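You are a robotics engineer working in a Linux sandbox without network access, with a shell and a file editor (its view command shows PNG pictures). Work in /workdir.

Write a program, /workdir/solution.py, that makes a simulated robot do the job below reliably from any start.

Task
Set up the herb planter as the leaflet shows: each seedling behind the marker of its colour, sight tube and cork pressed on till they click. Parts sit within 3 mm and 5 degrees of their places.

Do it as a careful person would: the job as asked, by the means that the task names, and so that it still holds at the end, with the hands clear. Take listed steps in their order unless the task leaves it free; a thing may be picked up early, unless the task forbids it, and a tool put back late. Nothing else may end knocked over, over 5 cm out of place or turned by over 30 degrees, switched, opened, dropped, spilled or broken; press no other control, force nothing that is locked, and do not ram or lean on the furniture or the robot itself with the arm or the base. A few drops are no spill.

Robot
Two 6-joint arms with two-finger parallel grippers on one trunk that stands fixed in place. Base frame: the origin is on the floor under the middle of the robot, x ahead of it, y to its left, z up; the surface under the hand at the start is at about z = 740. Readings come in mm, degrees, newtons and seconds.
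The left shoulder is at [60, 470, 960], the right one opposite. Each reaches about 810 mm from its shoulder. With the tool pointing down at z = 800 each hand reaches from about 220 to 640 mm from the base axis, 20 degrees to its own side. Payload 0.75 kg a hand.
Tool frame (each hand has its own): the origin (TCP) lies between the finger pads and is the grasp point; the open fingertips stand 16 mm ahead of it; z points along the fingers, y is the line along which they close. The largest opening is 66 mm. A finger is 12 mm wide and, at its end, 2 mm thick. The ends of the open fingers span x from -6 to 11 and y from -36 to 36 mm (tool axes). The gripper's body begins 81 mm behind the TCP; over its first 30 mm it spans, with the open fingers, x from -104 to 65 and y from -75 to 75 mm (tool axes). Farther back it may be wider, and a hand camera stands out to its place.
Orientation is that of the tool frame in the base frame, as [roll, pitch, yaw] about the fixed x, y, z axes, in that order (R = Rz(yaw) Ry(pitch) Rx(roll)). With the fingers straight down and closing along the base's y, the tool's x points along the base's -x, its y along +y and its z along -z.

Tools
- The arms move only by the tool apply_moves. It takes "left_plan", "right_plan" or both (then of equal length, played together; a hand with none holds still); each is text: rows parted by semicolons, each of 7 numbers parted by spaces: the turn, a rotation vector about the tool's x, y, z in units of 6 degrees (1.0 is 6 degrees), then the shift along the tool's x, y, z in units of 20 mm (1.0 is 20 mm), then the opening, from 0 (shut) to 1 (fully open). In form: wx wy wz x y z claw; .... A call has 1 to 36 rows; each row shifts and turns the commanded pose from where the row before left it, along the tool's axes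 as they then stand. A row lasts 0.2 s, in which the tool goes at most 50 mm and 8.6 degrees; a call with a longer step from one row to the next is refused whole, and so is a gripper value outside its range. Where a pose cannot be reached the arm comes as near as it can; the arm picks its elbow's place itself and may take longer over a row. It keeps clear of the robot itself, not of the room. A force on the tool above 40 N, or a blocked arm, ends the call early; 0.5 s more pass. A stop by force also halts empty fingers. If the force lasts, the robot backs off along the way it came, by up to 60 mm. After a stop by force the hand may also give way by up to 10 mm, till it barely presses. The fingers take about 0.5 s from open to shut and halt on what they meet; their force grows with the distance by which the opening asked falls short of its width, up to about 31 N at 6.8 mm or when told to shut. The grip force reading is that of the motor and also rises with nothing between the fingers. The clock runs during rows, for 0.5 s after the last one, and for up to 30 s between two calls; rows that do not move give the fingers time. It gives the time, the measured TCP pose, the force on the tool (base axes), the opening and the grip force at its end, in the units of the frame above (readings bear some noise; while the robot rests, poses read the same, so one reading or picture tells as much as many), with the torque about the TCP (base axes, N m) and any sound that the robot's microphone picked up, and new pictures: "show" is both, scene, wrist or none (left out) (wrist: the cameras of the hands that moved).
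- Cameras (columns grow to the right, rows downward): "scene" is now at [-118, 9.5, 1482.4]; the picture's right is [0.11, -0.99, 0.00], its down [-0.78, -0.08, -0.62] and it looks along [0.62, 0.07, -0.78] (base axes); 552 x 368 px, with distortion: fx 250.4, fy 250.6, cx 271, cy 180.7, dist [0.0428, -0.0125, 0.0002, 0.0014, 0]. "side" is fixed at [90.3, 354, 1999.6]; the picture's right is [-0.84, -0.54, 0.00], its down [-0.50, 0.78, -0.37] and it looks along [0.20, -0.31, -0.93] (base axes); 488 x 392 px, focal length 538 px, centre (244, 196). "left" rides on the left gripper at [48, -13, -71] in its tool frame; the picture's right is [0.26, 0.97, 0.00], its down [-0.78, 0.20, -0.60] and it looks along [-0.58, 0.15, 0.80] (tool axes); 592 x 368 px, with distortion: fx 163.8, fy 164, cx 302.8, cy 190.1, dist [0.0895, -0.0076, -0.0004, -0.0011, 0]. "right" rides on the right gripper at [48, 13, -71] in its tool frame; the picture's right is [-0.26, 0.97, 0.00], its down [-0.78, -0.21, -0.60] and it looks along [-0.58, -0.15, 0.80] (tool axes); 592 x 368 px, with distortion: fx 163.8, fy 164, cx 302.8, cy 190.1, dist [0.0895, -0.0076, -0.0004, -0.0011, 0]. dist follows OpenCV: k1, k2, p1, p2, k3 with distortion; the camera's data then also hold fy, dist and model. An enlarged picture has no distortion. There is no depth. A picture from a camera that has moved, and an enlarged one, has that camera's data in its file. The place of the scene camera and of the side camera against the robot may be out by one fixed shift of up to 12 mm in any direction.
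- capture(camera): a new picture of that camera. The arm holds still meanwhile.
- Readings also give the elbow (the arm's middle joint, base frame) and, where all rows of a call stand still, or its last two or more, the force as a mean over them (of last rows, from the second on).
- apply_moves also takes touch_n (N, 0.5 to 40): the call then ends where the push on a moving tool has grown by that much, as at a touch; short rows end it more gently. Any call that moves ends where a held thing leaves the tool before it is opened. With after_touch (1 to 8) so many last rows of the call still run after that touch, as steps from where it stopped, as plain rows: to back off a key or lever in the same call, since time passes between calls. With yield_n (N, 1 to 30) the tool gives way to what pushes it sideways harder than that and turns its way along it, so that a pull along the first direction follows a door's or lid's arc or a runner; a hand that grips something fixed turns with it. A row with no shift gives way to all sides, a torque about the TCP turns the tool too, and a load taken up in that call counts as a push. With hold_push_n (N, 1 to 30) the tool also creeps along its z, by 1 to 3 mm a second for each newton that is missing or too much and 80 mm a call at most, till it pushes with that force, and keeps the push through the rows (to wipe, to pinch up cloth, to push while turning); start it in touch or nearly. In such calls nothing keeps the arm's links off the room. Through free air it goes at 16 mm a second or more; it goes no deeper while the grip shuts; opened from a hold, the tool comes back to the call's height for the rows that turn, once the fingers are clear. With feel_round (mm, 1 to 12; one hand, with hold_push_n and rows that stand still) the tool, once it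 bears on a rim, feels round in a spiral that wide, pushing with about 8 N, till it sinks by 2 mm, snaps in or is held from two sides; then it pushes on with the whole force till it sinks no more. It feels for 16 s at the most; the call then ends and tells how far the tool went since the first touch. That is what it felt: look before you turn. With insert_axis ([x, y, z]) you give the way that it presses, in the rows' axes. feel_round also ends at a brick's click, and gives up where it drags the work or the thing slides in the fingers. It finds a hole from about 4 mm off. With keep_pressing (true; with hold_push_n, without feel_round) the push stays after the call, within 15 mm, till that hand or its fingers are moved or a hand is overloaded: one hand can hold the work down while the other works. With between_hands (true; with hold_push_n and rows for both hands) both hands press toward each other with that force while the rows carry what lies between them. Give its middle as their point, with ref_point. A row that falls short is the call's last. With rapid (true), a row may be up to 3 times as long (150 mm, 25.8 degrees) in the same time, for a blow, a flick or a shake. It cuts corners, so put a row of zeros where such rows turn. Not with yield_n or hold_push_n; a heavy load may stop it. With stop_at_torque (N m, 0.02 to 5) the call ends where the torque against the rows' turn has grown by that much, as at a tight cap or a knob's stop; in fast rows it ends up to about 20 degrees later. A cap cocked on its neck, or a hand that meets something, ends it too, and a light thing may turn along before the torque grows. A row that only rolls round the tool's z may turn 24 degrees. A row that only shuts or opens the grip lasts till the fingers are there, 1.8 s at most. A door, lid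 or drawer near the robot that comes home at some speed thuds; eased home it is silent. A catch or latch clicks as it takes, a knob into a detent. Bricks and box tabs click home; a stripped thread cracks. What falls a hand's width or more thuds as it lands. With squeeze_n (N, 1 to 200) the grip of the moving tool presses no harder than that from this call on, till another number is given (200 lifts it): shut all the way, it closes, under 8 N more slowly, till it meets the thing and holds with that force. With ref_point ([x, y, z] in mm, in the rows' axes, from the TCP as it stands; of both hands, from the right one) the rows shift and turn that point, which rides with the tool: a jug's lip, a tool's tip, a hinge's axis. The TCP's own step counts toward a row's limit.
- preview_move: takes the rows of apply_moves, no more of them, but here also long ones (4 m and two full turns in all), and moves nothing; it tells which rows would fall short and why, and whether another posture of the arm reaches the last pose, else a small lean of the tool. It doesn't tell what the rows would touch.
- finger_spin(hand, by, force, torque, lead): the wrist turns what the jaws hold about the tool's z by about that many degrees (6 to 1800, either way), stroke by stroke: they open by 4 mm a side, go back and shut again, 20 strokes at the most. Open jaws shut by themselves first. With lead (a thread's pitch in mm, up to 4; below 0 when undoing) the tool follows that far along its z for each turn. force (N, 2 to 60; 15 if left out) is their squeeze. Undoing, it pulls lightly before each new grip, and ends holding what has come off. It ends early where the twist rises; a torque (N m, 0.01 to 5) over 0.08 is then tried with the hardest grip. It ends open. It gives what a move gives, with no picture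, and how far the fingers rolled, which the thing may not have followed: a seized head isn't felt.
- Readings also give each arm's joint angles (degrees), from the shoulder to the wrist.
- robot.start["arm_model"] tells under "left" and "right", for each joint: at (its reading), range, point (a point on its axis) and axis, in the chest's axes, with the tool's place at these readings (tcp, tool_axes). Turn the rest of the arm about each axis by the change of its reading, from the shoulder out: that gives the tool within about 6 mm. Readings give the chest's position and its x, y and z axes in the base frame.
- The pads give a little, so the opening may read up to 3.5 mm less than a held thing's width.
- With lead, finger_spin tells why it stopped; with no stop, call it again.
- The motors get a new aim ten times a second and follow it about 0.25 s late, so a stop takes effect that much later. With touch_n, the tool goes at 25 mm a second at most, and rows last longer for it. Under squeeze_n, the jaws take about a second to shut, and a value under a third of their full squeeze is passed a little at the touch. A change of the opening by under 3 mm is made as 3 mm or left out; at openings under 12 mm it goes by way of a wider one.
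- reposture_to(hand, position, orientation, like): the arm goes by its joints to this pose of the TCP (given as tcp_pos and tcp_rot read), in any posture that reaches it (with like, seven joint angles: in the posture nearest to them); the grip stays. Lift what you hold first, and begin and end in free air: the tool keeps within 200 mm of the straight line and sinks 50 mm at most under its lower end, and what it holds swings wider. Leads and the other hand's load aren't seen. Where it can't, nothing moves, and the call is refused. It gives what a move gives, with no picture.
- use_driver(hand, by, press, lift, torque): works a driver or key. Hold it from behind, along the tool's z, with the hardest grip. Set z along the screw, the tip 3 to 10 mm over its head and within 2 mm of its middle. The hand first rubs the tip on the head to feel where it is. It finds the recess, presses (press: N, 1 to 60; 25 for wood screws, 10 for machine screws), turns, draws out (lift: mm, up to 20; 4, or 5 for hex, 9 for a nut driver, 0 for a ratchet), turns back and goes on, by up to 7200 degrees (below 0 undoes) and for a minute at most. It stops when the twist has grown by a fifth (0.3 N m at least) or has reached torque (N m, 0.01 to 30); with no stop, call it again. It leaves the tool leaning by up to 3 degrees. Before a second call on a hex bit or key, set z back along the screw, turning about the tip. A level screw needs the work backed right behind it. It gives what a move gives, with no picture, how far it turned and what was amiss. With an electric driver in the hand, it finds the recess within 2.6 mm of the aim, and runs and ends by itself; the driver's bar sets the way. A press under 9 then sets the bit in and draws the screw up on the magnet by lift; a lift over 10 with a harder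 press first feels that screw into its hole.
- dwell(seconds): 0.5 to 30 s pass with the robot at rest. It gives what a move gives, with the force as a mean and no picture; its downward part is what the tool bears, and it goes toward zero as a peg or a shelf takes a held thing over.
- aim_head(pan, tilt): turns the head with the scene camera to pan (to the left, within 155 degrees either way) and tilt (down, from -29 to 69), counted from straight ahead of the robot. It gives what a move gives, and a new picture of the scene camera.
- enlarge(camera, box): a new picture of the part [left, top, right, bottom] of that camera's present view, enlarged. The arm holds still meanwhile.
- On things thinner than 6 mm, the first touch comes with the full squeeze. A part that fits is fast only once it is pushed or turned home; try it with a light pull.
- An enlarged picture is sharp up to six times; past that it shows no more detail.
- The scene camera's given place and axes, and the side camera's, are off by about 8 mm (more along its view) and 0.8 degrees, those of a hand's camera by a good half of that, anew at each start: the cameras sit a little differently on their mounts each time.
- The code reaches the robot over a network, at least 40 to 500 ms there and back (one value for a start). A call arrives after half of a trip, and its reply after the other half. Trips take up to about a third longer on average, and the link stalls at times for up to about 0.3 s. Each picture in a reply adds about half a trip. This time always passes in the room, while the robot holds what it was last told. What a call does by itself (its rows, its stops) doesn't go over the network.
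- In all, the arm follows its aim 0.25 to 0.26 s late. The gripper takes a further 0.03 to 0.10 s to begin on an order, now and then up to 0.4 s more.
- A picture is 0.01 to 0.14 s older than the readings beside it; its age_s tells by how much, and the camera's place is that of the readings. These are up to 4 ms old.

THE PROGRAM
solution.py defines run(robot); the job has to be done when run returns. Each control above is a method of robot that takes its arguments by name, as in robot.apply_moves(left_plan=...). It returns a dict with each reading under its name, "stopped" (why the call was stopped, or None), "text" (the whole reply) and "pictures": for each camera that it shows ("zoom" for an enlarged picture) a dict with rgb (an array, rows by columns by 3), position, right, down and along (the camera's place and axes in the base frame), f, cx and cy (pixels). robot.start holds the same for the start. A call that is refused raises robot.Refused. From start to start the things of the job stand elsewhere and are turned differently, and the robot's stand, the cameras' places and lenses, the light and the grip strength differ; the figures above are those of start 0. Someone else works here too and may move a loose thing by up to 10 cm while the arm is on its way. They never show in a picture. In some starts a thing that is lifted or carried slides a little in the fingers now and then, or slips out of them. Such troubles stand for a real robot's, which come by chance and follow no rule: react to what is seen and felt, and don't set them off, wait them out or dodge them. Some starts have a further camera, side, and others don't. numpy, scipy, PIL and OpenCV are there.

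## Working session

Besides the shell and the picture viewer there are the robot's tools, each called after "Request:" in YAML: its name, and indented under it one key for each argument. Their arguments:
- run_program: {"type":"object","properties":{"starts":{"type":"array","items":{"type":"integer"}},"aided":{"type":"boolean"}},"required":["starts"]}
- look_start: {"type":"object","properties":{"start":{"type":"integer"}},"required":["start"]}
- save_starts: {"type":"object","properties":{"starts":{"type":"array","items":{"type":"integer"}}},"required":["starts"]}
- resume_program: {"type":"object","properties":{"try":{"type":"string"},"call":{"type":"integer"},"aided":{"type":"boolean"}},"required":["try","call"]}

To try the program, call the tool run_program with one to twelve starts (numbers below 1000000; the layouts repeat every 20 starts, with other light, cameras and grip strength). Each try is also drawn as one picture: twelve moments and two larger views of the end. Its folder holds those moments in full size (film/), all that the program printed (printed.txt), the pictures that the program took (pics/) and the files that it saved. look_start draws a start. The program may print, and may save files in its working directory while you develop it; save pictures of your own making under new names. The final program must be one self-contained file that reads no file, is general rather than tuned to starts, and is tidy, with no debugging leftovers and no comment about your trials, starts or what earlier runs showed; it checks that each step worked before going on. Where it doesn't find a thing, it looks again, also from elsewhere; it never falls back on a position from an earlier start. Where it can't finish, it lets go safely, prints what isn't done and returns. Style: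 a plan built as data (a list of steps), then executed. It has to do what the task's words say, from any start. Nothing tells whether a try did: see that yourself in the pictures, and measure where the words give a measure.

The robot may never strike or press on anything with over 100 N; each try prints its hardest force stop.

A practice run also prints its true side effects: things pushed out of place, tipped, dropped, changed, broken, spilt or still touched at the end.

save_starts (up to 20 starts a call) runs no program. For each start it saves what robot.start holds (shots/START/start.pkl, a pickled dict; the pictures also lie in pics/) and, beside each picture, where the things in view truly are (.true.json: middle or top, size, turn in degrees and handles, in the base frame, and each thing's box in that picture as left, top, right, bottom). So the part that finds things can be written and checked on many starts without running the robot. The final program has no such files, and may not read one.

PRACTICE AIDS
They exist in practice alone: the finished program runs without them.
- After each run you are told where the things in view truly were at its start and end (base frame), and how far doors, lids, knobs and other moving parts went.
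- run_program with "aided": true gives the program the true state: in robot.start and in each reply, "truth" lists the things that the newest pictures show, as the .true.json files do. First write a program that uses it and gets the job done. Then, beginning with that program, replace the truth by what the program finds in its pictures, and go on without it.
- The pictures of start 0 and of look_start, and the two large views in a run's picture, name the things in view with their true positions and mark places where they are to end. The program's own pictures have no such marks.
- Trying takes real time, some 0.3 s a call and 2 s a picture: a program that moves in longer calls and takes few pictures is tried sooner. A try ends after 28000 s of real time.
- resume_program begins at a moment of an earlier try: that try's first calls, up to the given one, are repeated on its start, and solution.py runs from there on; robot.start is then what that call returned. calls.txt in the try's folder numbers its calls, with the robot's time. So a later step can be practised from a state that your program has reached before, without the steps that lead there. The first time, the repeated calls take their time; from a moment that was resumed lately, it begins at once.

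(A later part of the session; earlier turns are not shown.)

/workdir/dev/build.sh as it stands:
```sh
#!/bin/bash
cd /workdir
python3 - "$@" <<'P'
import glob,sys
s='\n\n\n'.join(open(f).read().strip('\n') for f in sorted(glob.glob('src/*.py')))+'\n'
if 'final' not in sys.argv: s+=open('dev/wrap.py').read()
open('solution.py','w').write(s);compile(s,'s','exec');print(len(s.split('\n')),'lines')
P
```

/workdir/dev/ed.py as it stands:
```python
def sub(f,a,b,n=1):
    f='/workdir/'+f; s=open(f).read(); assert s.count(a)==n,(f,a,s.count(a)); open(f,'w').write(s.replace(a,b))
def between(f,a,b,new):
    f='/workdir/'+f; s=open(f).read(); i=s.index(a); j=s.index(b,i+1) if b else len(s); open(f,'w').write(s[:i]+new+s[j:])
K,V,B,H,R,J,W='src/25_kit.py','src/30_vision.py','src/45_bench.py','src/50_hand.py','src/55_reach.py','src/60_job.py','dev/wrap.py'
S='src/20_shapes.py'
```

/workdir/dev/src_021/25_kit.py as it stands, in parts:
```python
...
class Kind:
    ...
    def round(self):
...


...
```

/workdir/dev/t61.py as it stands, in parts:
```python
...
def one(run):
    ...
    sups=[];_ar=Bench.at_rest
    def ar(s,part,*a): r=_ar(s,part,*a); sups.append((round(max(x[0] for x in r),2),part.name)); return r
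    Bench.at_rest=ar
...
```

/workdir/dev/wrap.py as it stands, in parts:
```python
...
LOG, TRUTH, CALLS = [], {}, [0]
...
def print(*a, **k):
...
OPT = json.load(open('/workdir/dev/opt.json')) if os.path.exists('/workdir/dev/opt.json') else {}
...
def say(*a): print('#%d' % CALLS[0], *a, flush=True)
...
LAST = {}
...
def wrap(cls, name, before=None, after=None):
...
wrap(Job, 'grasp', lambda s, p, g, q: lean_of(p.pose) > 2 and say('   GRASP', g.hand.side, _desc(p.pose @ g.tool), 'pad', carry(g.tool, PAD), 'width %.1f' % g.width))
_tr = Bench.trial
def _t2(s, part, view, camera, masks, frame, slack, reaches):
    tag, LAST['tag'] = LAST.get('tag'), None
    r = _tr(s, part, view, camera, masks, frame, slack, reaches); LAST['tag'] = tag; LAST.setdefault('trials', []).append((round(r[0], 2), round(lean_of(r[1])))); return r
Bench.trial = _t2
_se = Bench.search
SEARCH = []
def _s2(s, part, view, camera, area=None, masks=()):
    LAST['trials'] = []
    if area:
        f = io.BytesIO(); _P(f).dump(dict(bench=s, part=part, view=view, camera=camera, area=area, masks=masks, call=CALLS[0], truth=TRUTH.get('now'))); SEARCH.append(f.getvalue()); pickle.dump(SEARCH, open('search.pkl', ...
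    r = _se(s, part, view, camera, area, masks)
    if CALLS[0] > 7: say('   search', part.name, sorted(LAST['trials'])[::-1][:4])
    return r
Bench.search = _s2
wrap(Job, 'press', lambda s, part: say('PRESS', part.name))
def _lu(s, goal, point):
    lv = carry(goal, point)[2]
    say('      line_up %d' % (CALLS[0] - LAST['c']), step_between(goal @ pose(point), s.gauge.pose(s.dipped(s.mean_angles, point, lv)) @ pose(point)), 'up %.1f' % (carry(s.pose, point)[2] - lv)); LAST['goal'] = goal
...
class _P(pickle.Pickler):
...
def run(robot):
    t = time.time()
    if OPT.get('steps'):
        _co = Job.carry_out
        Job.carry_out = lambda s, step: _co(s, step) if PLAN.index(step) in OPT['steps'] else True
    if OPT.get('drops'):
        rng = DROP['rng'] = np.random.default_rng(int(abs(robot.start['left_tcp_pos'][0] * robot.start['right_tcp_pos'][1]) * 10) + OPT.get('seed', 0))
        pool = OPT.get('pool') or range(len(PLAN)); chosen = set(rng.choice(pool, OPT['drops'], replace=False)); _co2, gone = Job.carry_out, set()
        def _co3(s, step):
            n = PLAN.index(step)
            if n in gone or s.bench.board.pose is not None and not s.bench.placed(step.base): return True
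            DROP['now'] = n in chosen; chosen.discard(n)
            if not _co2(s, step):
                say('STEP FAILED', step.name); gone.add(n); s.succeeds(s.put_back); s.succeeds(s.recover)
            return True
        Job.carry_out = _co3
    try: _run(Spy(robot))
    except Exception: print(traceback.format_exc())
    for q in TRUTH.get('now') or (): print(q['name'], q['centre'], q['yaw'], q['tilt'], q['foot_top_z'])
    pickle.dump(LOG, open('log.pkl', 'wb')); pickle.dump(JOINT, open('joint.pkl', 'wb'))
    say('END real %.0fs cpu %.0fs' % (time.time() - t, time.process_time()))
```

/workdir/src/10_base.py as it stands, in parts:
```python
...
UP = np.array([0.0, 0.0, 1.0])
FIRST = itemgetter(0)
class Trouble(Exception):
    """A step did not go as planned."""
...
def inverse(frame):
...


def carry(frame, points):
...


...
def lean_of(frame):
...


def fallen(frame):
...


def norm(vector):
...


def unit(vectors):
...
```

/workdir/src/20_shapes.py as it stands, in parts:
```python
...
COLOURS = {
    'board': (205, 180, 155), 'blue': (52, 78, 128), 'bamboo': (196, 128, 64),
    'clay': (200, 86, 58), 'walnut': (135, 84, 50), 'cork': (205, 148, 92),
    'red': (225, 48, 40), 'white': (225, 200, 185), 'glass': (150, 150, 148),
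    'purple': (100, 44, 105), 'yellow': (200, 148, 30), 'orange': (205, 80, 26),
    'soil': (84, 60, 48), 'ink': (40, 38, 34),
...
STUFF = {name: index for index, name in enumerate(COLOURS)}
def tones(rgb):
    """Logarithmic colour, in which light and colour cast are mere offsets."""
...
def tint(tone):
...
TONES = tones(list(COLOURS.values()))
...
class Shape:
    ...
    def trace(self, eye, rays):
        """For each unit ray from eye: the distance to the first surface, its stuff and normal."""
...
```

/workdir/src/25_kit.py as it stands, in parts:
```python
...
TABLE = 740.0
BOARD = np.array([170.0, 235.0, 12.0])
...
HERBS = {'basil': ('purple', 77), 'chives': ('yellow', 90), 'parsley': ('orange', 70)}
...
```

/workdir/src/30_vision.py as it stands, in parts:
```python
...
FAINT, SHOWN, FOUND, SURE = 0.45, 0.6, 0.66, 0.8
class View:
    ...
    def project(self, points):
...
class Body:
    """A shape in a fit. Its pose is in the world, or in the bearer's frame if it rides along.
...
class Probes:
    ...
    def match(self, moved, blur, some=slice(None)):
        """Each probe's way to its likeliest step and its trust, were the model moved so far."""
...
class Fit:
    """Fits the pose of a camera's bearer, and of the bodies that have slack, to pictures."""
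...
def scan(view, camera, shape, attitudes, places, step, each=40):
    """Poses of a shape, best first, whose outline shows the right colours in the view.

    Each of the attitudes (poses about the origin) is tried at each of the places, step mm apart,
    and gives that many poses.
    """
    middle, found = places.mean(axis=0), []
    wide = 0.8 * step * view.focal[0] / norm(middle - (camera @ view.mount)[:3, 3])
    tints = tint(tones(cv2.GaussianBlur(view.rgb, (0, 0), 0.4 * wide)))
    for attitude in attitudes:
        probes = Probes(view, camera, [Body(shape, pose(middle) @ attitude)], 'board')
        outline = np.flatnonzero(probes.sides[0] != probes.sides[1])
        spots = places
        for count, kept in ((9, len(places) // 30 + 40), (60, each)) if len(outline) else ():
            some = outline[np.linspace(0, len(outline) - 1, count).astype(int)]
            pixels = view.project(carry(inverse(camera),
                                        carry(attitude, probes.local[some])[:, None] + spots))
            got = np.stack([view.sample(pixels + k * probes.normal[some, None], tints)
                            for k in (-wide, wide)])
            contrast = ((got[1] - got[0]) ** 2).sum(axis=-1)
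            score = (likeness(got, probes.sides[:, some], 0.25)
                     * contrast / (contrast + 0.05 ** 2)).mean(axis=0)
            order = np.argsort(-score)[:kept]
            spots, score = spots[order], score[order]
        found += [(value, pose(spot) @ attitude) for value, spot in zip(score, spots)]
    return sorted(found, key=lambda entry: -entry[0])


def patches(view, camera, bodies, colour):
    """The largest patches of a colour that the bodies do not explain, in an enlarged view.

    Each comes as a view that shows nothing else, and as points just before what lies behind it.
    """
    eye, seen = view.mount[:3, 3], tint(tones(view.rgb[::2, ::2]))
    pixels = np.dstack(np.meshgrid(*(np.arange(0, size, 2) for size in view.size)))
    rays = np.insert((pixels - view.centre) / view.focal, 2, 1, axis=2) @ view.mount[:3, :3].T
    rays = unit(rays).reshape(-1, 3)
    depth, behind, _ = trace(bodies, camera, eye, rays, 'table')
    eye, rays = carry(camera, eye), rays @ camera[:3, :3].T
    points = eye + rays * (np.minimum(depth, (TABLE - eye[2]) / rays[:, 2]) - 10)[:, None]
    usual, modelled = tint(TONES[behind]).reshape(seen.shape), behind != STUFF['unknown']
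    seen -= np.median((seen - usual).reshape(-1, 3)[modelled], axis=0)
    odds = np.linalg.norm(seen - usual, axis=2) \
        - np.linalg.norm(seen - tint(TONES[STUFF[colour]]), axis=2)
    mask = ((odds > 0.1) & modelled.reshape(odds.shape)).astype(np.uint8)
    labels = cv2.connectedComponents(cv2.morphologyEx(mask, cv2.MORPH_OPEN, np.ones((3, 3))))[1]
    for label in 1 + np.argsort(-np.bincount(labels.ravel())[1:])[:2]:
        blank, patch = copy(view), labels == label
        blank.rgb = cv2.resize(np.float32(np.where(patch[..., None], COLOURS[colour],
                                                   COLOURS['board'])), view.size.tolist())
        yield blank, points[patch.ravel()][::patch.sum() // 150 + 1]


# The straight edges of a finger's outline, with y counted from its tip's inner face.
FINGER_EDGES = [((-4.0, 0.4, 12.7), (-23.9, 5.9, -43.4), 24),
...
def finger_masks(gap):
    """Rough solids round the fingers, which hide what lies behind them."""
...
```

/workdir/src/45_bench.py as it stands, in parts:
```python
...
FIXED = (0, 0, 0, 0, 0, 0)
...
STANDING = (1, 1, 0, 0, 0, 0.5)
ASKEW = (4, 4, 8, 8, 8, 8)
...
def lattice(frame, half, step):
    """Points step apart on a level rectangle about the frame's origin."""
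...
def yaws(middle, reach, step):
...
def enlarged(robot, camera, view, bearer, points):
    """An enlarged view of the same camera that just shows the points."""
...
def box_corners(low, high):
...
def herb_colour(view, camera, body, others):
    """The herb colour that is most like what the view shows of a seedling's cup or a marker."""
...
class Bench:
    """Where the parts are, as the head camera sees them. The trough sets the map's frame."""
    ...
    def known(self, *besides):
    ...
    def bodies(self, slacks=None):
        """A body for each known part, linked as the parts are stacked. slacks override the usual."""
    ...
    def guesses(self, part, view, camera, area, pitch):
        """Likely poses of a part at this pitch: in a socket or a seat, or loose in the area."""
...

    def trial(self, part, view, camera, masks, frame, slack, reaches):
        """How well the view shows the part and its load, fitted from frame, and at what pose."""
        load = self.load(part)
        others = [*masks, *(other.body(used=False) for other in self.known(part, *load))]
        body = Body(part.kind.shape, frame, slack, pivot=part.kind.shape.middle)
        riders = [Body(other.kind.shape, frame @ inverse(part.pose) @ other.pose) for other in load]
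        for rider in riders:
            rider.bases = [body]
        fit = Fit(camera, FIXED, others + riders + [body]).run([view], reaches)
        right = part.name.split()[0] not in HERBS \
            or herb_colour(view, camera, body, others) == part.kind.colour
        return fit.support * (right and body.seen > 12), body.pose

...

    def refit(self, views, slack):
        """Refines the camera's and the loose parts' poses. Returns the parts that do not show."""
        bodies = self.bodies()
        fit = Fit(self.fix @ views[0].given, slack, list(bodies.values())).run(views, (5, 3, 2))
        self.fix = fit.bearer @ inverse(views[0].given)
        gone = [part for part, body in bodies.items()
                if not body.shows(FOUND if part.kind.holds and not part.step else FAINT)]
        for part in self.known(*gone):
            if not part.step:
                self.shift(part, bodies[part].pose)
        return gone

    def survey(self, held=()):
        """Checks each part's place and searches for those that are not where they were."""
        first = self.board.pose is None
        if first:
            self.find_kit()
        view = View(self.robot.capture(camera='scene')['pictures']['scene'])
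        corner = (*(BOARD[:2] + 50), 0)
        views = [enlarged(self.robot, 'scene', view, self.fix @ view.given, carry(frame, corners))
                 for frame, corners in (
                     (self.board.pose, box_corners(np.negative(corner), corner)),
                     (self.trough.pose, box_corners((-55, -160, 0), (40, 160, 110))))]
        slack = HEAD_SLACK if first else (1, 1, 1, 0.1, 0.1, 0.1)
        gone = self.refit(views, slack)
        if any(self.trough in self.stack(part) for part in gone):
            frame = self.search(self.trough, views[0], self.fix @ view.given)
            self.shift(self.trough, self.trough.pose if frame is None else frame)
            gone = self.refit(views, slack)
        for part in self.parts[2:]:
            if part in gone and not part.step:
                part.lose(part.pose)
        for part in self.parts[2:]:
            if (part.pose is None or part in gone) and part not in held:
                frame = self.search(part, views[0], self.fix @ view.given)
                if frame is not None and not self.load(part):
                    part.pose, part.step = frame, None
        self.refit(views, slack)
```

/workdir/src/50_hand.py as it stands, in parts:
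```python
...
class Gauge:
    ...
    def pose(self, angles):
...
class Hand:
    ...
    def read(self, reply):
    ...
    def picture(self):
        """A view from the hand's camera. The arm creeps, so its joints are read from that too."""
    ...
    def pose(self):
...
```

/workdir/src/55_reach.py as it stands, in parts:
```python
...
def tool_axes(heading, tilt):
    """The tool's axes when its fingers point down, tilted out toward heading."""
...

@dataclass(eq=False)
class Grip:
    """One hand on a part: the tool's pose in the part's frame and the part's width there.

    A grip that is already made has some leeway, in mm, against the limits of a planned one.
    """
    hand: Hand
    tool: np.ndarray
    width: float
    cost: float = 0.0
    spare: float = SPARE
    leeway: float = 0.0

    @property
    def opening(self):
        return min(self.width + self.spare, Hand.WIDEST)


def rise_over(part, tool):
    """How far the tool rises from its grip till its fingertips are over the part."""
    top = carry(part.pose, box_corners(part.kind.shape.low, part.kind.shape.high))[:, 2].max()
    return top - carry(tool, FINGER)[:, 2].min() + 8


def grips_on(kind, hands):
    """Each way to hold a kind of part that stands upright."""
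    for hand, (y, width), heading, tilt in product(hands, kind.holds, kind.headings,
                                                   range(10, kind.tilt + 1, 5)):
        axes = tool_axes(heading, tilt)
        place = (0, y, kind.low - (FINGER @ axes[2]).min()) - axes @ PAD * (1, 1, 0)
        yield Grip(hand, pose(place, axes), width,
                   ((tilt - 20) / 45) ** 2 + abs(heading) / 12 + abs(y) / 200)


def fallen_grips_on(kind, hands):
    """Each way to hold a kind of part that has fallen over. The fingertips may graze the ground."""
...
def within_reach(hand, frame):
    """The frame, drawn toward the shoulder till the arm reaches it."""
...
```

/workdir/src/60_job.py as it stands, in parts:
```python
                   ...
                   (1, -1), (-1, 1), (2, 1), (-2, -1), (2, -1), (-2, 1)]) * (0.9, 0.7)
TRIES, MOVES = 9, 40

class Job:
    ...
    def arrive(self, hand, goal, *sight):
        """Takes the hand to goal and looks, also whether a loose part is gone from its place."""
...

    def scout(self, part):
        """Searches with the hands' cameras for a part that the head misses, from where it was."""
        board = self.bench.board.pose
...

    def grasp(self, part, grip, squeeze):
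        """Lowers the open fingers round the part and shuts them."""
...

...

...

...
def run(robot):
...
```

```bash
cd /workdir/dev && cat > e1.py <<'E'
from ed import *
between(B,'    def trial(','    def refit(','''    def trial(self, part, views, camera, masks, frame, slack, reaches):
        """How well the views show the part and its load, fitted from frame, and at what pose."""
        load = self.load(part)
        others = [*masks, *(other.body(used=False) for other in self.known(part, *load))]
        body = Body(part.kind.shape, frame, slack, pivot=part.kind.shape.middle)
        riders = [Body(other.kind.shape, frame @ inverse(part.pose) @ other.pose) for other in load]
        for rider in riders:
            rider.bases = [body]
        fit = Fit(camera, FIXED, others + riders + [body]).run(views, reaches)
        right = part.name.split()[0] not in HERBS \\
            or herb_colour(views[0], camera, body, others) == part.kind.colour
        return fit.support * (right and body.seen > 12), body.pose

    def at_rest(self, part, views, camera, masks, area, pitches):
        """Trials of the part where it seems to stand or lie in the area, at one of the pitches."""
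        return [self.trial(part, views, camera, masks, frame, np.multiply(STANDING, 3), (5, 3, 2))
                for pitch in pitches for frame in self.guesses(part, views[0], camera, area, pitch)]

    def askew(self, part, views, camera, masks, patch):
        """Trials of the part, turned any way, where the first view shows a patch of its colour."""
        shape, found, eye = part.kind.shape, [], (camera @ views[0].mount)[:3, 3]
        attitudes = [pose(-axes @ shape.middle, axes)
                     for axes in Rotation.random(300 if part.kind.round else 800, 0).as_matrix()]
        spins = yaws(0, 180 * bool(part.kind.falls), 5 if part.kind.round else 180)
        for _, frame in scan(patch.view, camera, shape, attitudes, patch.points, 4, 1)[:12]:
            shifts = np.arange(-16, 41, 2)[:, None] * unit(eye - carry(frame, shape.middle))
            frame = scan(views[-1], camera, shape, [pose(axes=frame[:3, :3])],
                         frame[:3, 3] + shifts, 4, 1)[0][1]
            support, frame = self.trial(part, views, camera, masks, frame, ASKEW, (20, 10, 5, 3))
            way = -UP if fallen(frame) else (1, 0, 0)
            spin = max(spins, key=lambda spin: (frame @ spin)[:3, 0] @ way)
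            found.append((support - 0.08, frame @ spin))
        return found

    def strays(self, part, view, camera, masks):
        """The patches of the part's colour that the map does not explain, the likeliest first."""
        def weight(patch):
            beyond = np.abs(carry(inverse(self.board.pose), patch.middle)[:2]) - BOARD[:2]
            return patch.size * np.exp(-max(*beyond, 0) / 20)

        return sorted(patches(view, camera, [*masks, *self.bodies().values()], part.kind.colour),
                      key=weight, reverse=True)

    def clues(self, part, view, camera, masks, area):
        """Points of the area at which a hand's view hints at the part."""
        support, frame = max(self.at_rest(part, [view], camera, masks, area, (0, *part.kind.falls)),
                             key=FIRST)
        return [carry(frame, part.kind.shape.middle)] * int(support > FOUND) \\
            + [patch.middle for patch in self.strays(part, view, camera, masks)[:2]]

    def examine(self, part, views, camera, masks, area):
        """The pose in which close views from two sides show the part in the area, if they do."""
        found = self.at_rest(part, views, camera, masks, area, (0, *part.kind.falls))
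        for patch in self.strays(part, views[0], camera, masks)[:1]:
            found += self.askew(part, views, camera, masks, patch)
        return max([(SHOWN, None)] + found, key=FIRST)[1]

    def search(self, part, view, camera):
        """The pose at which the head camera shows the part standing, if it does."""
        found = self.at_rest(part, [view], camera, (), (self.board.pose, BOARD[:2] + 60), [0])
        return max([(SURE if part.kind.holds else SHOWN, None)] + found, key=FIRST)[1]

''')
sub(B,"            if part in gone and not part.step:\n","            if not part.step and (part in gone or part in self.known() and lean_of(part.pose) > 2):\n")
between(V,'def patches(','# The straight edges','''@dataclass
class Patch:
    """A patch of colour: a view that shows nothing else, and points just before what it hides."""
    view: View
    points: np.ndarray
    size: int

    @property
    def middle(self):
        return np.median(self.points, axis=0)


def patches(view, camera, bodies, colour):
    """The largest patches of a colour that the bodies do not explain, in an enlarged view."""
    eye, seen = view.mount[:3, 3], tint(tones(view.rgb[::2, ::2]))
    pixels = np.dstack(np.meshgrid(*(np.arange(0, size, 2) for size in view.size)))
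    rays = np.insert((pixels - view.centre) / view.focal, 2, 1, axis=2) @ view.mount[:3, :3].T
    rays = unit(rays).reshape(-1, 3)
    depth, behind, _ = trace(bodies, camera, eye, rays, 'table')
    eye, rays = carry(camera, eye), rays @ camera[:3, :3].T
    points = eye + rays * (np.minimum(depth, (TABLE - eye[2]) / rays[:, 2]) - 10)[:, None]
    usual, modelled = tint(TONES[behind]).reshape(seen.shape), behind != STUFF['unknown']
    seen -= np.median((seen - usual).reshape(-1, 3)[modelled], axis=0)
    odds = np.linalg.norm(seen - usual, axis=2) \\
        - np.linalg.norm(seen - tint(TONES[STUFF[colour]]), axis=2)
    mask = ((odds > 0.1) & modelled.reshape(odds.shape)).astype(np.uint8)
    labels = cv2.connectedComponents(cv2.morphologyEx(mask, cv2.MORPH_OPEN, np.ones((3, 3))))[1]
    for label in 1 + np.argsort(-np.bincount(labels.ravel())[1:])[:12]:
        blank, patch = copy(view), labels == label
        blank.rgb = cv2.resize(np.float32(np.where(patch[..., None], COLOURS[colour],
                                                   COLOURS['board'])), view.size.tolist())
        yield Patch(blank, points[patch.ravel()][::patch.sum() // 150 + 1], patch.sum())


''')
sub(V,"pixels = view.project(carry(inverse(camera),\n","pixels = view.project(carry(inverse(camera @ view.drift),\n")
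between(J,'    def scout(','    def grasp(','''    def peer(self, hand, spot, half, offsets):
        """Enlarged views of the area round a spot, from the hand at each of the offsets over it.

        Returns what the map needs for a search: the views, their bearer, its masks and the area.
        """
        area, views, frames = pose((*spot[:2], self.bench.board.pose[2, 3])), [], []
        hand.opening = hand.WIDEST
        for offset in offsets:
            self.arrive(hand, within_reach(hand, area @ pose((*offset, 160), tool_axes(0, 10))))
            view = enlarged(self.robot, hand.side, hand.picture(), hand.pose,
                            spot + box_corners((-half, -half, 0), (half, half, 0)))
            frames.append(hand.pose)
            view.drift = inverse(frames[0]) @ hand.pose @ view.drift
            views.append(view)
        return views, frames[0], [finger_masks(hand.gap)], (area, (half, half))

    def scout(self, part):
        """Searches with the hands' cameras for a part that the head misses, from where it was."""
        bench, board, examined = self.bench, self.bench.board.pose, []
        last = (board if part.last is None else part.last)[:3, 3]
        tiles = sorted(lattice(board, (150, 240), (150, 160)), key=lambda tile: norm(tile - last))
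        for tile in (np.r_[last[:2], board[2, 3]], *tiles):
            hand = self.hands[int(tile[1] < 0)]
            (view,), *rest = self.peer(hand, tile, 100, [(-40, 0)])
            for spot in bench.clues(part, view, *rest):
                if all(norm(spot - other) > 20 for other in examined):
                    examined.append(spot)
                    part.pose = bench.examine(part, *self.peer(hand, spot, 45, CROSSWISE))
                    if part.pose is not None:
                        return
        raise Trouble(f'no {part.name} is in sight')

''')
sub(J,"TRIES, MOVES","CROSSWISE = ((-40, 50), (-20, -50))\nTRIES, MOVES")
between(W,'_tr = Bench.trial',"wrap(Job, 'press'",'''_tr = Bench.trial
def _t2(s, part, view, camera, masks, frame, slack, reaches):
    tag, LAST['tag'] = LAST.get('tag'), None
    r = _tr(s, part, view, camera, masks, frame, slack, reaches); LAST['tag'] = tag; LAST.setdefault('trials', []).append((round(float(r[0]), 2), round(lean_of(r[1])), 'a' if slack is ASKEW else 'r')); return r
Bench.trial = _t2
SEARCH = []
def _logged(name):
    f0 = getattr(Bench, name)
    def g(s, part, view, camera, *a):
        LAST['trials'] = []
        if a:
            f = io.BytesIO(); _P(f).dump(dict(what=name, bench=s, part=part, view=view, camera=camera, masks=a[0], area=a[1], call=CALLS[0], truth=TRUTH.get('now'))); SEARCH.append(f.getvalue()); pickle.dump(SEARCH, open('search.pkl', 'wb'))
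        r = f0(s, part, view, camera, *a)
        if CALLS[0] > 7: say('  ', name, part.name, ' '.join('%s/%d%s' % t for t in sorted(LAST['trials'])[::-1][:4]), np.array(r).round().tolist() if name == 'clues' else '')
        return r
    setattr(Bench, name, g)
for _n in ('search', 'clues', 'examine'): _logged(_n)
''')
sub(W,"    if OPT.get('drops'):\n","    if OPT.get('drops'):\n")
E
python3 e1.py && ./build.sh && echo '{}' > opt.json && sed -i 's/def ar(s,part,\*a)/def ar(s,part,*a)/' t61.py && python3 t61.py '031*0'
```

```text
2302 lines
031_start140 board [-81.   -0.2] yaw -0.1 sup 0.96 min 0.92 0.85 board 0.9 basil marker cam [ 14.  -3. -18.] 19s
```

Request:
run_program:
  starts: [180,186,188,190]
  aided: true

```text
start 180: the program ran to its end; ended at 989 s after 614 calls; force stops 0; side effects: none; picture: runs/032_start180/film.png
truly, at the start (base frame, mm): level float middle [390.0, 195.0, 785.0], turned -90.0 degrees; bamboo deck middle [394.0, -5.0, 763.0], turned -90.0 degrees; slotted plant pot middle [305.0, 190.0, 771.0], turned -90.0 degrees; basil seedling middle [305.0, -123.0, 790.0], turned -90.0 degrees; basil marker middle [530.0, -210.0, 779.0], turned -90.0 degrees; slotted plant pot middle [305.0, 107.0, 771.0], turned -90.0 degrees; chives seedling middle [305.0, -193.0, 797.0], turned -90.0 degrees; chives marker middle [390.0, -210.0, 779.0], turned -90.0 degrees; slotted plant pot middle [305.0, 24.0, 771.0], turned -90.0 degrees; parsley seedling middle [305.0, -53.0, 787.0], turned -90.0 degrees; parsley marker middle [460.0, -210.0, 779.0], turned -90.0 degrees; clear sight tube middle [535.0, 195.0, 774.0], turned -90.0 degrees; cork stopper middle [465.0, 197.0, 765.0], turned -90.0 degrees; potting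 board middle [430.0, -5.0, 754.0], turned -90.0 degrees; knurled gland nut middle [333.0, -325.0, 747.0], turned -90.0 degrees; blue planter trough middle [503.0, -5.0, 777.0], turned -90.0 degrees
truly, at the end (base frame, mm): level float middle [510.0, 118.0, 792.0], turned -90.0 degrees; bamboo deck middle [510.0, -6.0, 807.0], turned -90.0 degrees; slotted plant pot middle [510.0, 64.0, 805.0], turned -129.0 degrees; basil seedling middle [511.0, 64.0, 828.0], turned -85.0 degrees; basil marker middle [466.0, 65.0, 807.0], turned -90.0 degrees; slotted plant pot middle [511.0, -6.0, 805.0], turned -110.0 degrees; chives seedling middle [511.0, -6.0, 835.0], turned -10.0 degrees; chives marker middle [466.0, -5.0, 807.0], turned -90.0 degrees; slotted plant pot middle [509.0, -76.0, 805.0], turned -100.0 degrees; parsley seedling middle [509.0, -77.0, 825.0], turned -105.0 degrees; parsley marker middle [465.0, -75.0, 807.0], turned -90.0 degrees; clear sight tube middle [510.0, 117.0, 835.0], turned -90.0 degrees; cork stopper middle [509.0, -129.0, 813.0], turned -157.0 degrees; green index cap middle [312.0, -502.0, 747.0], turned -90.0 degrees; knurled gland nut middle [333.0, -325.0, 747.0], turned -90.0 degrees; red index cap middle [312.0, -562.0, 747.0], turned -90.0 degrees

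start 186: the program ran to its end; ended at 1012 s after 701 calls; force stops 0; side effects: none; picture: runs/032_start186/film.png
truly, at the start (base frame, mm): level float middle [490.0, 245.0, 785.0], turned -90.0 degrees; bamboo deck middle [494.0, 45.0, 763.0], turned -90.0 degrees; slotted plant pot middle [405.0, 240.0, 771.0], turned -90.0 degrees; basil seedling middle [405.0, -73.0, 790.0], turned -90.0 degrees; basil marker middle [630.0, -160.0, 779.0], turned -90.0 degrees; slotted plant pot middle [405.0, 157.0, 771.0], turned -90.0 degrees; chives seedling middle [405.0, -143.0, 797.0], turned -90.0 degrees; chives marker middle [490.0, -160.0, 779.0], turned -90.0 degrees; slotted plant pot middle [405.0, 74.0, 771.0], turned -90.0 degrees; parsley seedling middle [405.0, -3.0, 787.0], turned -90.0 degrees; parsley marker middle [560.0, -160.0, 779.0], turned -90.0 degrees; clear sight tube middle [635.0, 245.0, 774.0], turned -90.0 degrees; cork stopper middle [565.0, 247.0, 765.0], turned -90.0 degrees; knurled gland nut middle [433.0, -275.0, 747.0], turned -90.0 degrees; potting board middle [530.0, 45.0, 754.0], turned -90.0 degrees; knurled gland nut middle [502.0, -275.0, 747.0], turned -90.0 degrees
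truly, at the end (base frame, mm): level float middle [611.0, 167.0, 792.0], turned -90.0 degrees; bamboo deck middle [610.0, 44.0, 807.0], turned -90.0 degrees; slotted plant pot middle [610.0, 114.0, 805.0], turned -69.0 degrees; basil seedling middle [610.0, 113.0, 828.0], turned -34.0 degrees; basil marker middle [566.0, 115.0, 807.0], turned -90.0 degrees; slotted plant pot middle [611.0, 43.0, 805.0], turned -23.0 degrees; chives seedling middle [612.0, 43.0, 835.0], turned -44.0 degrees; chives marker middle [565.0, 45.0, 807.0], turned -94.0 degrees; slotted plant pot middle [611.0, -26.0, 805.0], turned -43.0 degrees; parsley seedling middle [612.0, -26.0, 825.0], turned -43.0 degrees; parsley marker middle [565.0, -25.0, 807.0], turned -90.0 degrees; clear sight tube middle [611.0, 167.0, 835.0], turned -90.0 degrees; cork stopper middle [610.0, -79.0, 813.0], turned -165.0 degrees; green index cap middle [412.0, -452.0, 747.0], turned -90.0 degrees; red index cap middle [412.0, -512.0, 747.0], turned -90.0 degrees; knurled gland nut middle [433.0, -275.0, 747.0], turned -90.0 degrees

start 188: the program ran to its end; ended at 926 s after 613 calls; force stops 0; side effects: none; picture: runs/032_start188/film.png
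truly, at the start (base frame, mm): level float middle [440.0, 145.0, 785.0], turned -90.0 degrees; bamboo deck middle [444.0, -55.0, 763.0], turned -90.0 degrees; slotted plant pot middle [355.0, 140.0, 771.0], turned -90.0 degrees; basil seedling middle [355.0, -173.0, 790.0], turned -90.0 degrees; basil marker middle [580.0, -260.0, 779.0], turned -90.0 degrees; slotted plant pot middle [355.0, 57.0, 771.0], turned -90.0 degrees; chives seedling middle [355.0, -243.0, 797.0], turned -90.0 degrees; chives marker middle [440.0, -260.0, 779.0], turned -90.0 degrees; slotted plant pot middle [355.0, -26.0, 771.0], turned -90.0 degrees; parsley seedling middle [355.0, -103.0, 787.0], turned -90.0 degrees; parsley marker middle [510.0, -260.0, 779.0], turned -90.0 degrees; clear sight tube middle [585.0, 145.0, 774.0], turned -90.0 degrees; cork stopper middle [515.0, 147.0, 765.0], turned -90.0 degrees; potting board middle [480.0, -55.0, 754.0], turned -90.0 degrees; knurled gland nut middle [383.0, -375.0, 747.0], turned -90.0 degrees; blue planter trough middle [553.0, -55.0, 777.0], turned -90.0 degrees
truly, at the end (base frame, mm): level float middle [561.0, 68.0, 792.0], turned -111.0 degrees; bamboo deck middle [561.0, -55.0, 807.0], turned -90.0 degrees; slotted plant pot middle [562.0, 14.0, 805.0], turned -90.0 degrees; basil seedling middle [563.0, 14.0, 828.0], turned -95.0 degrees; basil marker middle [517.0, 16.0, 807.0], turned -90.0 degrees; slotted plant pot middle [562.0, -55.0, 805.0], turned -119.0 degrees; chives seedling middle [562.0, -55.0, 835.0], turned -175.0 degrees; chives marker middle [517.0, -54.0, 807.0], turned -90.0 degrees; slotted plant pot middle [562.0, -125.0, 805.0], turned -90.0 degrees; parsley seedling middle [562.0, -124.0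, 825.0], turned -106.0 degrees; parsley marker middle [516.0, -125.0, 807.0], turned -90.0 degrees; clear sight tube middle [562.0, 68.0, 835.0], turned -90.0 degrees; cork stopper middle [561.0, -178.0, 813.0], turned 175.0 degrees; knurled gland nut middle [383.0, -375.0, 747.0], turned -90.0 degrees; knurled gland nut middle [452.0, -375.0, 747.0], turned -90.0 degrees; green index cap middle [362.0, -552.0, 747.0], turned -90.0 degrees

start 190: the program ran to its end; ended at 1110 s after 615 calls; force stops 0; side effects: none; picture: runs/032_start190/film.png
truly, at the start (base frame, mm): level float middle [440.0, 245.0, 785.0], turned -90.0 degrees; bamboo deck middle [444.0, 45.0, 763.0], turned -90.0 degrees; slotted plant pot middle [355.0, 240.0, 771.0], turned -90.0 degrees; basil seedling middle [355.0, -73.0, 790.0], turned -90.0 degrees; basil marker middle [580.0, -160.0, 779.0], turned -90.0 degrees; slotted plant pot middle [355.0, 157.0, 771.0], turned -90.0 degrees; chives seedling middle [355.0, -143.0, 797.0], turned -90.0 degrees; chives marker middle [440.0, -160.0, 779.0], turned -90.0 degrees; slotted plant pot middle [355.0, 74.0, 771.0], turned -90.0 degrees; parsley seedling middle [355.0, -3.0, 787.0], turned -90.0 degrees; parsley marker middle [510.0, -160.0, 779.0], turned -90.0 degrees; clear sight tube middle [585.0, 245.0, 774.0], turned -90.0 degrees; cork stopper middle [515.0, 247.0, 765.0], turned -90.0 degrees; knurled gland nut middle [383.0, -275.0, 747.0], turned -90.0 degrees; potting board middle [480.0, 45.0, 754.0], turned -90.0 degrees; breakfast tray middle [488.0, 444.0, 756.0], turned -90.0 degrees
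truly, at the end (base frame, mm): level float middle [559.0, 168.0, 792.0], turned -91.0 degrees; bamboo deck middle [558.0, 45.0, 807.0], turned -90.0 degrees; slotted plant pot middle [559.0, 114.0, 805.0], turned -138.0 degrees; basil seedling middle [559.0, 114.0, 828.0], turned -90.0 degrees; basil marker middle [515.0, 115.0, 807.0], turned -91.0 degrees; slotted plant pot middle [559.0, 44.0, 805.0], turned -50.0 degrees; chives seedling middle [559.0, 44.0, 835.0], turned -44.0 degrees; chives marker middle [515.0, 45.0, 807.0], turned -90.0 degrees; slotted plant pot middle [559.0, -24.0, 805.0], turned -47.0 degrees; parsley seedling middle [558.0, -24.0, 825.0], turned -64.0 degrees; parsley marker middle [515.0, -25.0, 807.0], turned -89.0 degrees; clear sight tube middle [558.0, 168.0, 835.0], turned -99.0 degrees; cork stopper middle [558.0, -78.0, 813.0], turned -168.0 degrees; green index cap middle [362.0, -452.0, 747.0], turned -90.0 degrees; red index cap middle [362.0, -512.0, 747.0], turned -90.0 degrees; knurled gland nut middle [383.0, -275.0, 747.0], turned -90.0 degrees
```

```bash
cd /workdir && N=30 W=200 dev/tr '032*'; for r in 180 186 188 190; do echo $r; grep "FETCH" runs/032_start$r/dev.txt | sed -E 's/\[.*\]//; s/lean 0//; s/ t [0-9.]+//; s/FETCH//; s/ +/ /g' | tr '\n' ';'; echo; done; cp -r src dev/src_032
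```

```text
== 032_start180
#7 survey missing [] 
#614 survey missing [] float 0.00
The planter is set up.
#614 END real 1139s cpu 258s
== 032_start186
#7 survey missing [] 
#701 survey missing [] float 0.00
The planter is set up.
#701 END real 1235s cpu 271s
== 032_start188
#7 survey missing [] 
#613 survey missing [] float 0.00
The planter is set up.
#613 END real 1127s cpu 251s
== 032_start190
#7 survey missing [] 
#615 survey missing [] float 0.00
The planter is set up.
#615 END real 1230s cpu 246s
180
#20 float left h-35 t10;#59 deck left h0 t25;#115 tube left h-35 t15;#161 cork left h-45 t15;#187 cork right h89 t15;#237 pot left h-15 t15;#272 pot right h65 t25;#309 pot right h65 t15;#347 parsley seedling right h65 t15;#384 basil seedling left h-65 t25;#431 chives seedling left h-75 t40;#460 chives seedling right h20 t25;#499 basil marker right h2 t45;#538 chives marker right h-0 t20;#574 parsley marker right h-1 t10;
186
#20 float left h-25 t20;#62 deck left h-0 t20;#135 tube left h-25 t25;#191 cork left h-25 t20;#216 cork right h80 t30;#273 pot left h-85 t25;#309 pot left h-115 t35;#345 pot right h15 t40;#381 parsley seedling right h-5 t40;#414 basil seedling left h-55 t30;#453 chives seedling left h-65 t40;#489 basil marker right h-1 t40;#533 basil marker left h-12 t45;#571 chives marker right h15 t50;#656 parsley marker right h-1 t35;
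188
#20 float left h-15 t25;#57 deck left h0 t25;#134 tube left h-35 t25;#186 cork left h-15 t25;#212 cork right h81 t15;#263 pot right h45 t40;#299 pot right h65 t25;#333 pot right h55 t15;#368 parsley seedling right h55 t15;#402 basil seedling left h-65 t40;#447 chives seedling right h105 t30;#483 basil marker right h3 t35;#536 chives marker right h1 t20;#572 parsley marker right h1 t15;
190
#20 float left h-35 t15;#58 deck left h0 t25;#127 tube left h-25 t15;#175 cork left h35 t45;#231 pot left h-5 t15;#265 pot left h-95 t25;#300 pot right h15 t30;#338 parsley seedling right h15 t30;#373 basil seedling left h-65 t20;#423 chives seedling left h-65 t35;#457 basil marker right h-1 t30;#497 basil marker left h-5 t40;#534 chives marker right h4 t45;#572 parsley marker right h-1 t30;
```

```bash
cd /workdir && tail -22 runs/032_start186/dev.txt | cut -c1-150; cat > dev/fin.py <<'E'
import glob,sys,re,ast,numpy as np
for d in sorted(sum((glob.glob('/workdir/runs/'+a) for a in sys.argv[1:]),[])):
    T=[]
    for l in open(d+'/dev.txt').read().split('\n')[-30:]:
        m=re.match(r'([a-z ]+) (\[.*?\]) (\S+) (\S+) (\[.*\])',l)
        if m: T.append((m[1],np.array(ast.literal_eval(m[2])),float(m[3]),float(m[4])))
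    dk=[t for t in T if 'deck' in t[0]]
    if not dk: continue
    dk=dk[-1]; out=''
    for n,c,y,t in T:
        r=c-dk[1]
        if 'marker' in n: out+=' | %s %+.0f %+.0f y%+.0f t%.0f'%(n[:2],r[0]+44.5,(r[1]+35)%70-35,(y-dk[2]+90)%180-90,t)
        if 'seedling' in n: out+=' | S %+.0f %+.0f t%.0f'%(r[0],(r[1]+35)%70-35,t)
    print(d[-12:],out)
E
python3 dev/fin.py '029*' '032*'
```

```text
#691       off [ 0.7  0.5  0.2 -0.4 -0.7  0.5] gap 34.6 F [-0.5  1.2  2.8]
#696     fit1 right d=[ 0.1  0.2  0.  -0.  -0.   0. ] 0.92 | parsley marker [-0.1  0.1 -0.  -0.1 -0.2  0.1] 343/0.95
#696       off [ 0.4  0.5 -0.  -0.1 -0.2  0.5] gap 47.9 F [ 1.2  0.1 -3. ]
#701 survey missing [] float 0.00
The planter is set up.
level float [611.0, 167.0, 792.0] -90.0 0 [759.0, 825.0]
bamboo deck [610.0, 44.0, 807.0] -90.0 0 [796.0, 819.0]
slotted plant pot [610.0, 114.0, 805.0] -69.0 0 [786.0, 824.0]
basil seedling [610.0, 113.0, 828.0] -34.0 0 [790.0, 867.0]
basil marker [566.0, 115.0, 807.0] -90.0 0 [780.0, 834.0]
slotted plant pot [611.0, 43.0, 805.0] -23.0 0 [786.0, 824.0]
chives seedling [612.0, 43.0, 835.0] -44.0 0 [790.0, 880.0]
chives marker [565.0, 45.0, 807.0] -94.0 0 [780.0, 834.0]
slotted plant pot [611.0, -26.0, 805.0] -43.0 0 [786.0, 824.0]
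parsley seedling [612.0, -26.0, 825.0] -43.0 0 [790.0, 860.0]
parsley marker [565.0, -25.0, 807.0] -90.0 0 [780.0, 834.0]
clear sight tube [611.0, 167.0, 835.0] -90.0 0 [812.0, 857.0]
cork stopper [610.0, -79.0, 813.0] -165.0 0 [800.0, 826.0]
green index cap [412.0, -452.0, 747.0] -90.0 0 [740.0, 754.0]
red index cap [412.0, -512.0, 747.0] -90.0 0 [740.0, 754.0]
knurled gland nut [433.0, -275.0, 747.0] -90.0 0 [740.0, 755.0]
#701 END real 1235s cpu 271s
029_start140  | S -1 +0 t0 | ba +0 -1 y+0 t0 | S +1 -1 t0 | ch +0 -1 y+0 t0 | S +1 +1 t0 | pa +0 +0 y+0 t0
029_start141  | S +2 -1 t0 | ba +0 +0 y+1 t0 | S +1 -1 t0 | ch -0 -1 y+0 t0 | S +0 +0 t0 | pa -0 +0 y+0 t0
029_start142  | S +1 +0 t0 | ba +0 -1 y-2 t0 | S +1 -1 t0 | ch +0 -1 y+0 t0 | S +1 +1 t0 | pa -0 -1 y+0 t0
029_start143  | S +0 +1 t0 | ba +0 +1 y+1 t0 | S +1 +2 t0 | ch -0 +1 y+0 t0 | S +0 +1 t0 | pa +0 +2 y+0 t0
029_start144  | S +0 +1 t0 | ba +0 +0 y+0 t0 | S -1 +0 t0 | ch -0 +0 y+1 t0 | S -2 +0 t0 | pa +0 +0 y+0 t0
029_start145  | S +1 -1 t0 | ba +2 +0 y+0 t0 | S +0 -1 t0 | ch +0 -1 y+0 t0 | S +0 +1 t0 | pa +2 +0 y+0 t0
029_start147  | S +1 -1 t0 | ba +0 +1 y+0 t0 | S +1 -1 t0 | ch +0 +1 y+1 t0 | S +0 -1 t0 | pa +0 +0 y+0 t0
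029_start149  | S +0 +0 t0 | ba -0 +0 y+0 t0 | S -1 +0 t0 | ch +0 +1 y+0 t0 | S +0 +0 t0 | pa -0 +0 y+0 t0
029_start152  | S -1 +0 t0 | ba +0 +1 y-2 t0 | S +1 -1 t0 | ch -0 +1 y+0 t0 | S +1 -1 t0 | pa -0 +2 y+0 t0
029_start156  | S +1 +0 t0 | ba +2 +1 y+2 t0 | S +2 +1 t0 | ch +2 +1 y+0 t0 | S +2 +1 t0 | pa +0 +1 y+0 t0
029_start158  | S +1 +2 t0 | ba +2 +1 y-1 t0 | S +1 +1 t0 | ch +2 +2 y-1 t0 | S +1 +1 t0 | pa -0 +1 y-1 t0
029_start159  | S +1 +0 t0 | ba +0 +1 y-2 t0 | S +1 +0 t0 | ch +0 +2 y+0 t0 | S +1 +1 t0 | pa -0 +1 y+0 t0
032_start180  | S +1 +0 t0 | ba +0 +1 y+0 t0 | S +1 +0 t0 | ch +0 +1 y+0 t0 | S -1 -1 t0 | pa -0 +1 y+0 t0
032_start186  | S +0 -1 t0 | ba +0 +1 y+0 t0 | S +2 -1 t0 | ch -0 +1 y-4 t0 | S +2 +0 t0 | pa -0 +1 y+0 t0
032_start188  | S +2 -1 t0 | ba +0 +1 y+0 t0 | S +1 +0 t0 | ch +0 +1 y+0 t0 | S +1 +1 t0 | pa -0 +0 y+0 t0
032_start190  | S +1 -1 t0 | ba +2 +0 y-1 t0 | S +1 -1 t0 | ch +2 +0 y+0 t0 | S +0 +1 t0 | pa +2 +0 y+1 t0
```

```bash
cd /workdir && W=170 dev/lg 032_start186 571 657 | cut -c1-150; for d in runs/029* runs/032*; do awk '/PUT .* marker/{p=$3} /off .*gap 4[6-9]/{ if(p) {print p, $0; p=""} }' $d/dev.txt | sed -E 's/ +/ /g; s/gap.*//; s/#[0-9]+ off//' | tr '\n' ' '; echo; done
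```

```text
#571 fit1 left d=[0.3 0.1 -0.1 0 0.1 0.1] 0.98 | basil marker [-2.2 0.7 0.6 0.2 -0.7 0.8] 334/0.99
#571 off [-0.4 -0.3 0.6 0.2 -0.7 0.4] gap 47.9 F [1.2 -0.2 -3.4]
#571 FETCH chives marker [490.8 -150.8 752] lean 0 right h15 t50 t 827.5
#574 fit1 right d=[-0.3 -0.7 0 0 0.3 0.5] 0.83 | chives marker [2.2 0.4 0 0 0 0] 118/0.94
#578 fit1 right d=[0.6 -0.2 -0.7 0 -0.1 0.1] 0.93 | chives marker [0.8 0 0 0 0 0.2] 335/0.98
#581 line_up 3 [0 0.1 0 0.2 -0.1 0] up 5.4
#582 sink 1 [0.1 1.3 0.5 0.5 -0.1 0.1] F [-0.8 0.3 2.6]
#583 shut 34.3
#585 fit1 right d=[0.4 0.4 -0.1 -0.1 -0.2 0] 0.92 | chives marker [-0.2 0.2 -0.2 -0.6 -0.7 0] 272/0.98
#587 PUT chives marker gap 34.3 h14 t50
#590 fit1 right d=[0.3 0 0.8 0.2 -0.1 0] 0.93 | trough [0 -0.3 0 0 0 0] 1420/0.94 | chives marker [-0.2 0 0.1 -0.3 1.6 -0.2] 265/1.00
#590 off [-2.7 1.1 26.5 -0.5 2.1 0.3] gap 34.3 F [1 1.3 1.9]
#593 fit1 right d=[-0.3 0.5 -0.2 -0.1 0 0] 0.92 | trough [0.1 0.3 0 0 0 0.1] 1398/0.93 | chives marker [-0.1 -0.1 0.3 -0.1 0.4 0.2] 272/0.99
#593 off [-0.6 -0.7 17.8 0 0.5 -0.2] gap 34.3 F [5.8 8.4 -2.1]
#596 line_up 3 [-0.1 -0.3 0 0.1 0.1 0] up 3.6
#599 sink 3 [-0.1 0.1 -0.5 0.2 -0.2 0.1] F [-4.1 -4.7 4.4]
#602 fit1 right d=[0.2 0.6 0.1 0 0.1 0] 0.95 | trough [0 0.5 0 0 0 0.1] 1397/0.96 | chives marker [0 -0.1 -0.1 -0.1 0.1 0.1] 271/1.00
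#602 off [-0.6 0 19.8 0.3 0.1 -0.1] gap 34.3 F [4.7 8 -3.2]
#604 line_up 2 [-0.2 0.1 0 0.1 0.2 0] up 3.6
#607 sink 3 [0.7 1.2 -0.3 -0.3 -0.3 0.3] F [1.2 3.2 5.8]
#610 fit1 right d=[-0.1 -0.2 0.2 0 0 0] 0.95 | trough [0 0.2 0 0 0 0] 1380/0.96 | chives marker [-0.1 0 0.3 -0.1 0.7 -0.1] 271/0.99
#610 off [-0.6 1.9 25.1 0.3 0.2 0.5] gap 34.3 F [7.2 8.9 -3.4]
#612 line_up 2 [-0.1 0.1 0 0 0.5 0] up 9.2
#616 sink 4 [0.8 0.1 0 -0.2 0.1 0.3] F [-1.8 -3.4 6.2]
#619 fit1 right d=[0.2 0 -0.2 0 0.1 0] 0.94 | trough [0 -0.1 0 0 0 0] 1413/0.96 | chives marker [0.1 0 -0.2 0.1 -0.3 0.3] 269/0.99
#619 off [0 0.5 20.7 0 -0.6 0] gap 34.3 F [2.8 3.6 -2.7]
#621 line_up 2 [0.1 0 0 -0.1 -0.5 0] up 5.4
#624 sink 3 [0.2 0.6 -0.8 0.1 -0.5 0] F [0.5 2 1.7]
#627 fit1 right d=[-0.1 0 -0.1 0 0 0] 0.94 | trough [0 0.1 0 0 0 0] 1370/0.96 | chives marker [-0.1 0 0.1 -0.1 0.1 -0.2] 268/1.00
#627 off [0.4 0.8 24.5 0.1 -0.5 0.2] gap 34.3 F [4.3 6.3 -2.7]
#629 line_up 2 [0.1 -0.2 0 0 0 0] up 8.2
#633 sink 4 [0.1 0.8 -0.4 0.2 0 0] F [0.6 1.8 4.2]
#636 fit1 right d=[-0.1 0.1 0.1 0 0 0] 0.94 | trough [0 0 0 0 0 0] 1374/0.95 | chives marker [-0.1 0 0 0.2 0.3 0.2] 269/0.99
#636 off [-0.3 1.1 24.8 0.5 -0.1 -0.3] gap 34.0 F [5.9 9.5 -3.4]
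#639 line_up 3 [-0.1 0 0 -0.4 -0.1 0] up 9.7
#646 sink 7 [-1.3 -0.2 -9.8 -0.8 0.3 0.1] F [-2.8 -3.3 2.4]
#648 fit1 right d=[0.2 -0.1 0.3 0 0 0] 0.91 | trough [-0.1 -0.1 0 0 0 0] 1339/0.93 | chives marker [-0.5 -0.3 1 -0.7 2.4 0.8] 214/0.99
#648 off [-2.3 -0.6 8 -0.4 3 0.1] gap 34.0 F [-2.8 -3.3 2.4]
#651 fit1 right d=[0.2 0.2 0.3 0 0.5 0.2] 0.92 | trough [-0.1 0 0 0 0 0] 1313/0.91 | chives marker [-0.1 -0.1 -0.3 -1.1 8.2 1.9] 201/0.99
#651 off [-4.9 0.7 1.4 0 8.5 -0.4] gap 34.0 F [1.4 1.2 2.9]
#656 fit1 right d=[-0.8 0.1 -0.4 0 -0.3 0.2] 0.93 | chives marker [3.7 0.1 -0.1 0.7 0.4 -1.1] 349/0.97
#656 off [0.2 0.7 -0.1 0.7 0.4 -1.1] gap 46.9 F [3.5 4.5 -2.6]
#656 FETCH parsley marker [560.8 -150.9 752] lean 0 right h-1 t35 t 945.6
basil  [ 0.8 -0.5 0.4 0. -1.3 0. ]  chives  [-0.1 -0.4 0.4 -0.1 0. -0.5]  parsley  [-0.4 -0.7 -0. -0.1 0.2 -0.2]  
basil  [ 1.3 0.4 0.2 -0.1 -1.1 0.4]  chives  [ 0.5 -1. -0.2 -0.3 -0. -0.1]  parsley  [ 0.3 -0.6 -0.4 -0.5 0.3 -0.5]  
basil  [ 0.6 0.4 0.2 0.5 -0.5 -0.8]  chives  [ 0.3 -0.1 0.3 -0.1 -0.2 0.3]  parsley  [ 0.1 -1. -0.4 -0.3 -0.5 -0.3]  
basil  [ 0.7 -0.6 0.3 -0.4 -0.6 -0. ]  chives  [-0. -0.6 -0.2 -0.7 0.4 0. ]  parsley  [ 0.5 0.2 0.3 -0.1 0.1 -0.3]  
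basil  [ 1.7 -0. 0.1 0.2 -1.4 0. ]  chives  [ 0.5 -0.6 0.1 -0.2 -0. 0.5]  parsley  [ 0.4 -1. -0.1 -0.3 -0.1 -0.6]  
basil  [ 0.4 0.1 0.3 0. -0.6 -0.9]  chives  [ 0.5 -0.5 -0.2 -0.2 -0.4 0.2]  parsley  [ 0.7 0.2 0.3 -0.1 0.2 0. ]  
basil  [ 1.5 0.9 0.3 -0.3 -1. -0.8]  chives  [ 0.5 0.5 0.2 -0.1 0. 1.3]  parsley  [-0.1 -0.6 0. 0.2 -0.1 0.3]  
basil  [ 0.4 -0.6 0.3 -0.1 -0.4 -0.2]  chives  [ 1.1 -0.1 0.5 -0.1 -0.1 0.3]  parsley  [ 0. -0.6 0.4 0.3 -0.2 0.1]  
basil  [ 0.9 -0.5 0.6 0.2 -1.1 -1.8]  chives  [-0.1 -0.6 0. 0. -0.5 -0.2]  parsley  [ 0.7 0.4 0.7 -0.2 -0.9 0.5]  
basil  [ 1.5 0.5 0.2 -0.5 -0.8 0. ]  chives  [ 0.6 0.1 -0. -0.1 0.2 -0.3]  parsley  [-0.1 -0.1 0.1 -0. -0.5 -0.3]  
basil  [ 0.5 0.4 0.7 -0.1 -0.3 -0.2]  chives  [ 0.7 0.6 0.1 -0. 0. 0. ]  parsley  [-0.9 0.4 0.4 -0. 0.6 -0.4]  
basil  [ 0.4 0.3 0.2 0.7 -0.3 -1.1]  chives  [ 0.5 0.2 -0.3 -0.6 0.1 -0.7]  parsley  [-0.3 -1.2 -0.5 -0.4 -0.3 -0.3]  
basil  [ 0.3 0.1 0.7 0.1 -0.8 -1.1]  chives  [ 0.5 0. 0.1 -0.3 0.2 -0.3]  parsley  [ 0. -0.1 -0.3 -0.1 -0.4 0.1]  
basil  [-0.4 -0.3 0.6 0.2 -0.7 0.4]  chives  [ 0.2 0.7 -0.1 0.7 0.4 -1.1]  parsley  [ 0.4 0.5 -0. -0.1 -0.2 0.5]  
basil  [ 1.8 1. 0.4 0.1 -1.2 -0. ]  chives  [ 0.6 0.3 0.5 -0.2 -0.6 0.2]  parsley  [-0.1 -0.7 0.3 -0.1 -0.4 -0.4]  
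basil  [ 0.1 0.7 0.3 0.7 -0. -0.1]  chives  [-0.3 0.7 0.1 0. 0.2 0.8]  parsley  [-0.2 -0.1 0.3 -0.1 0.3 0.5]  
```

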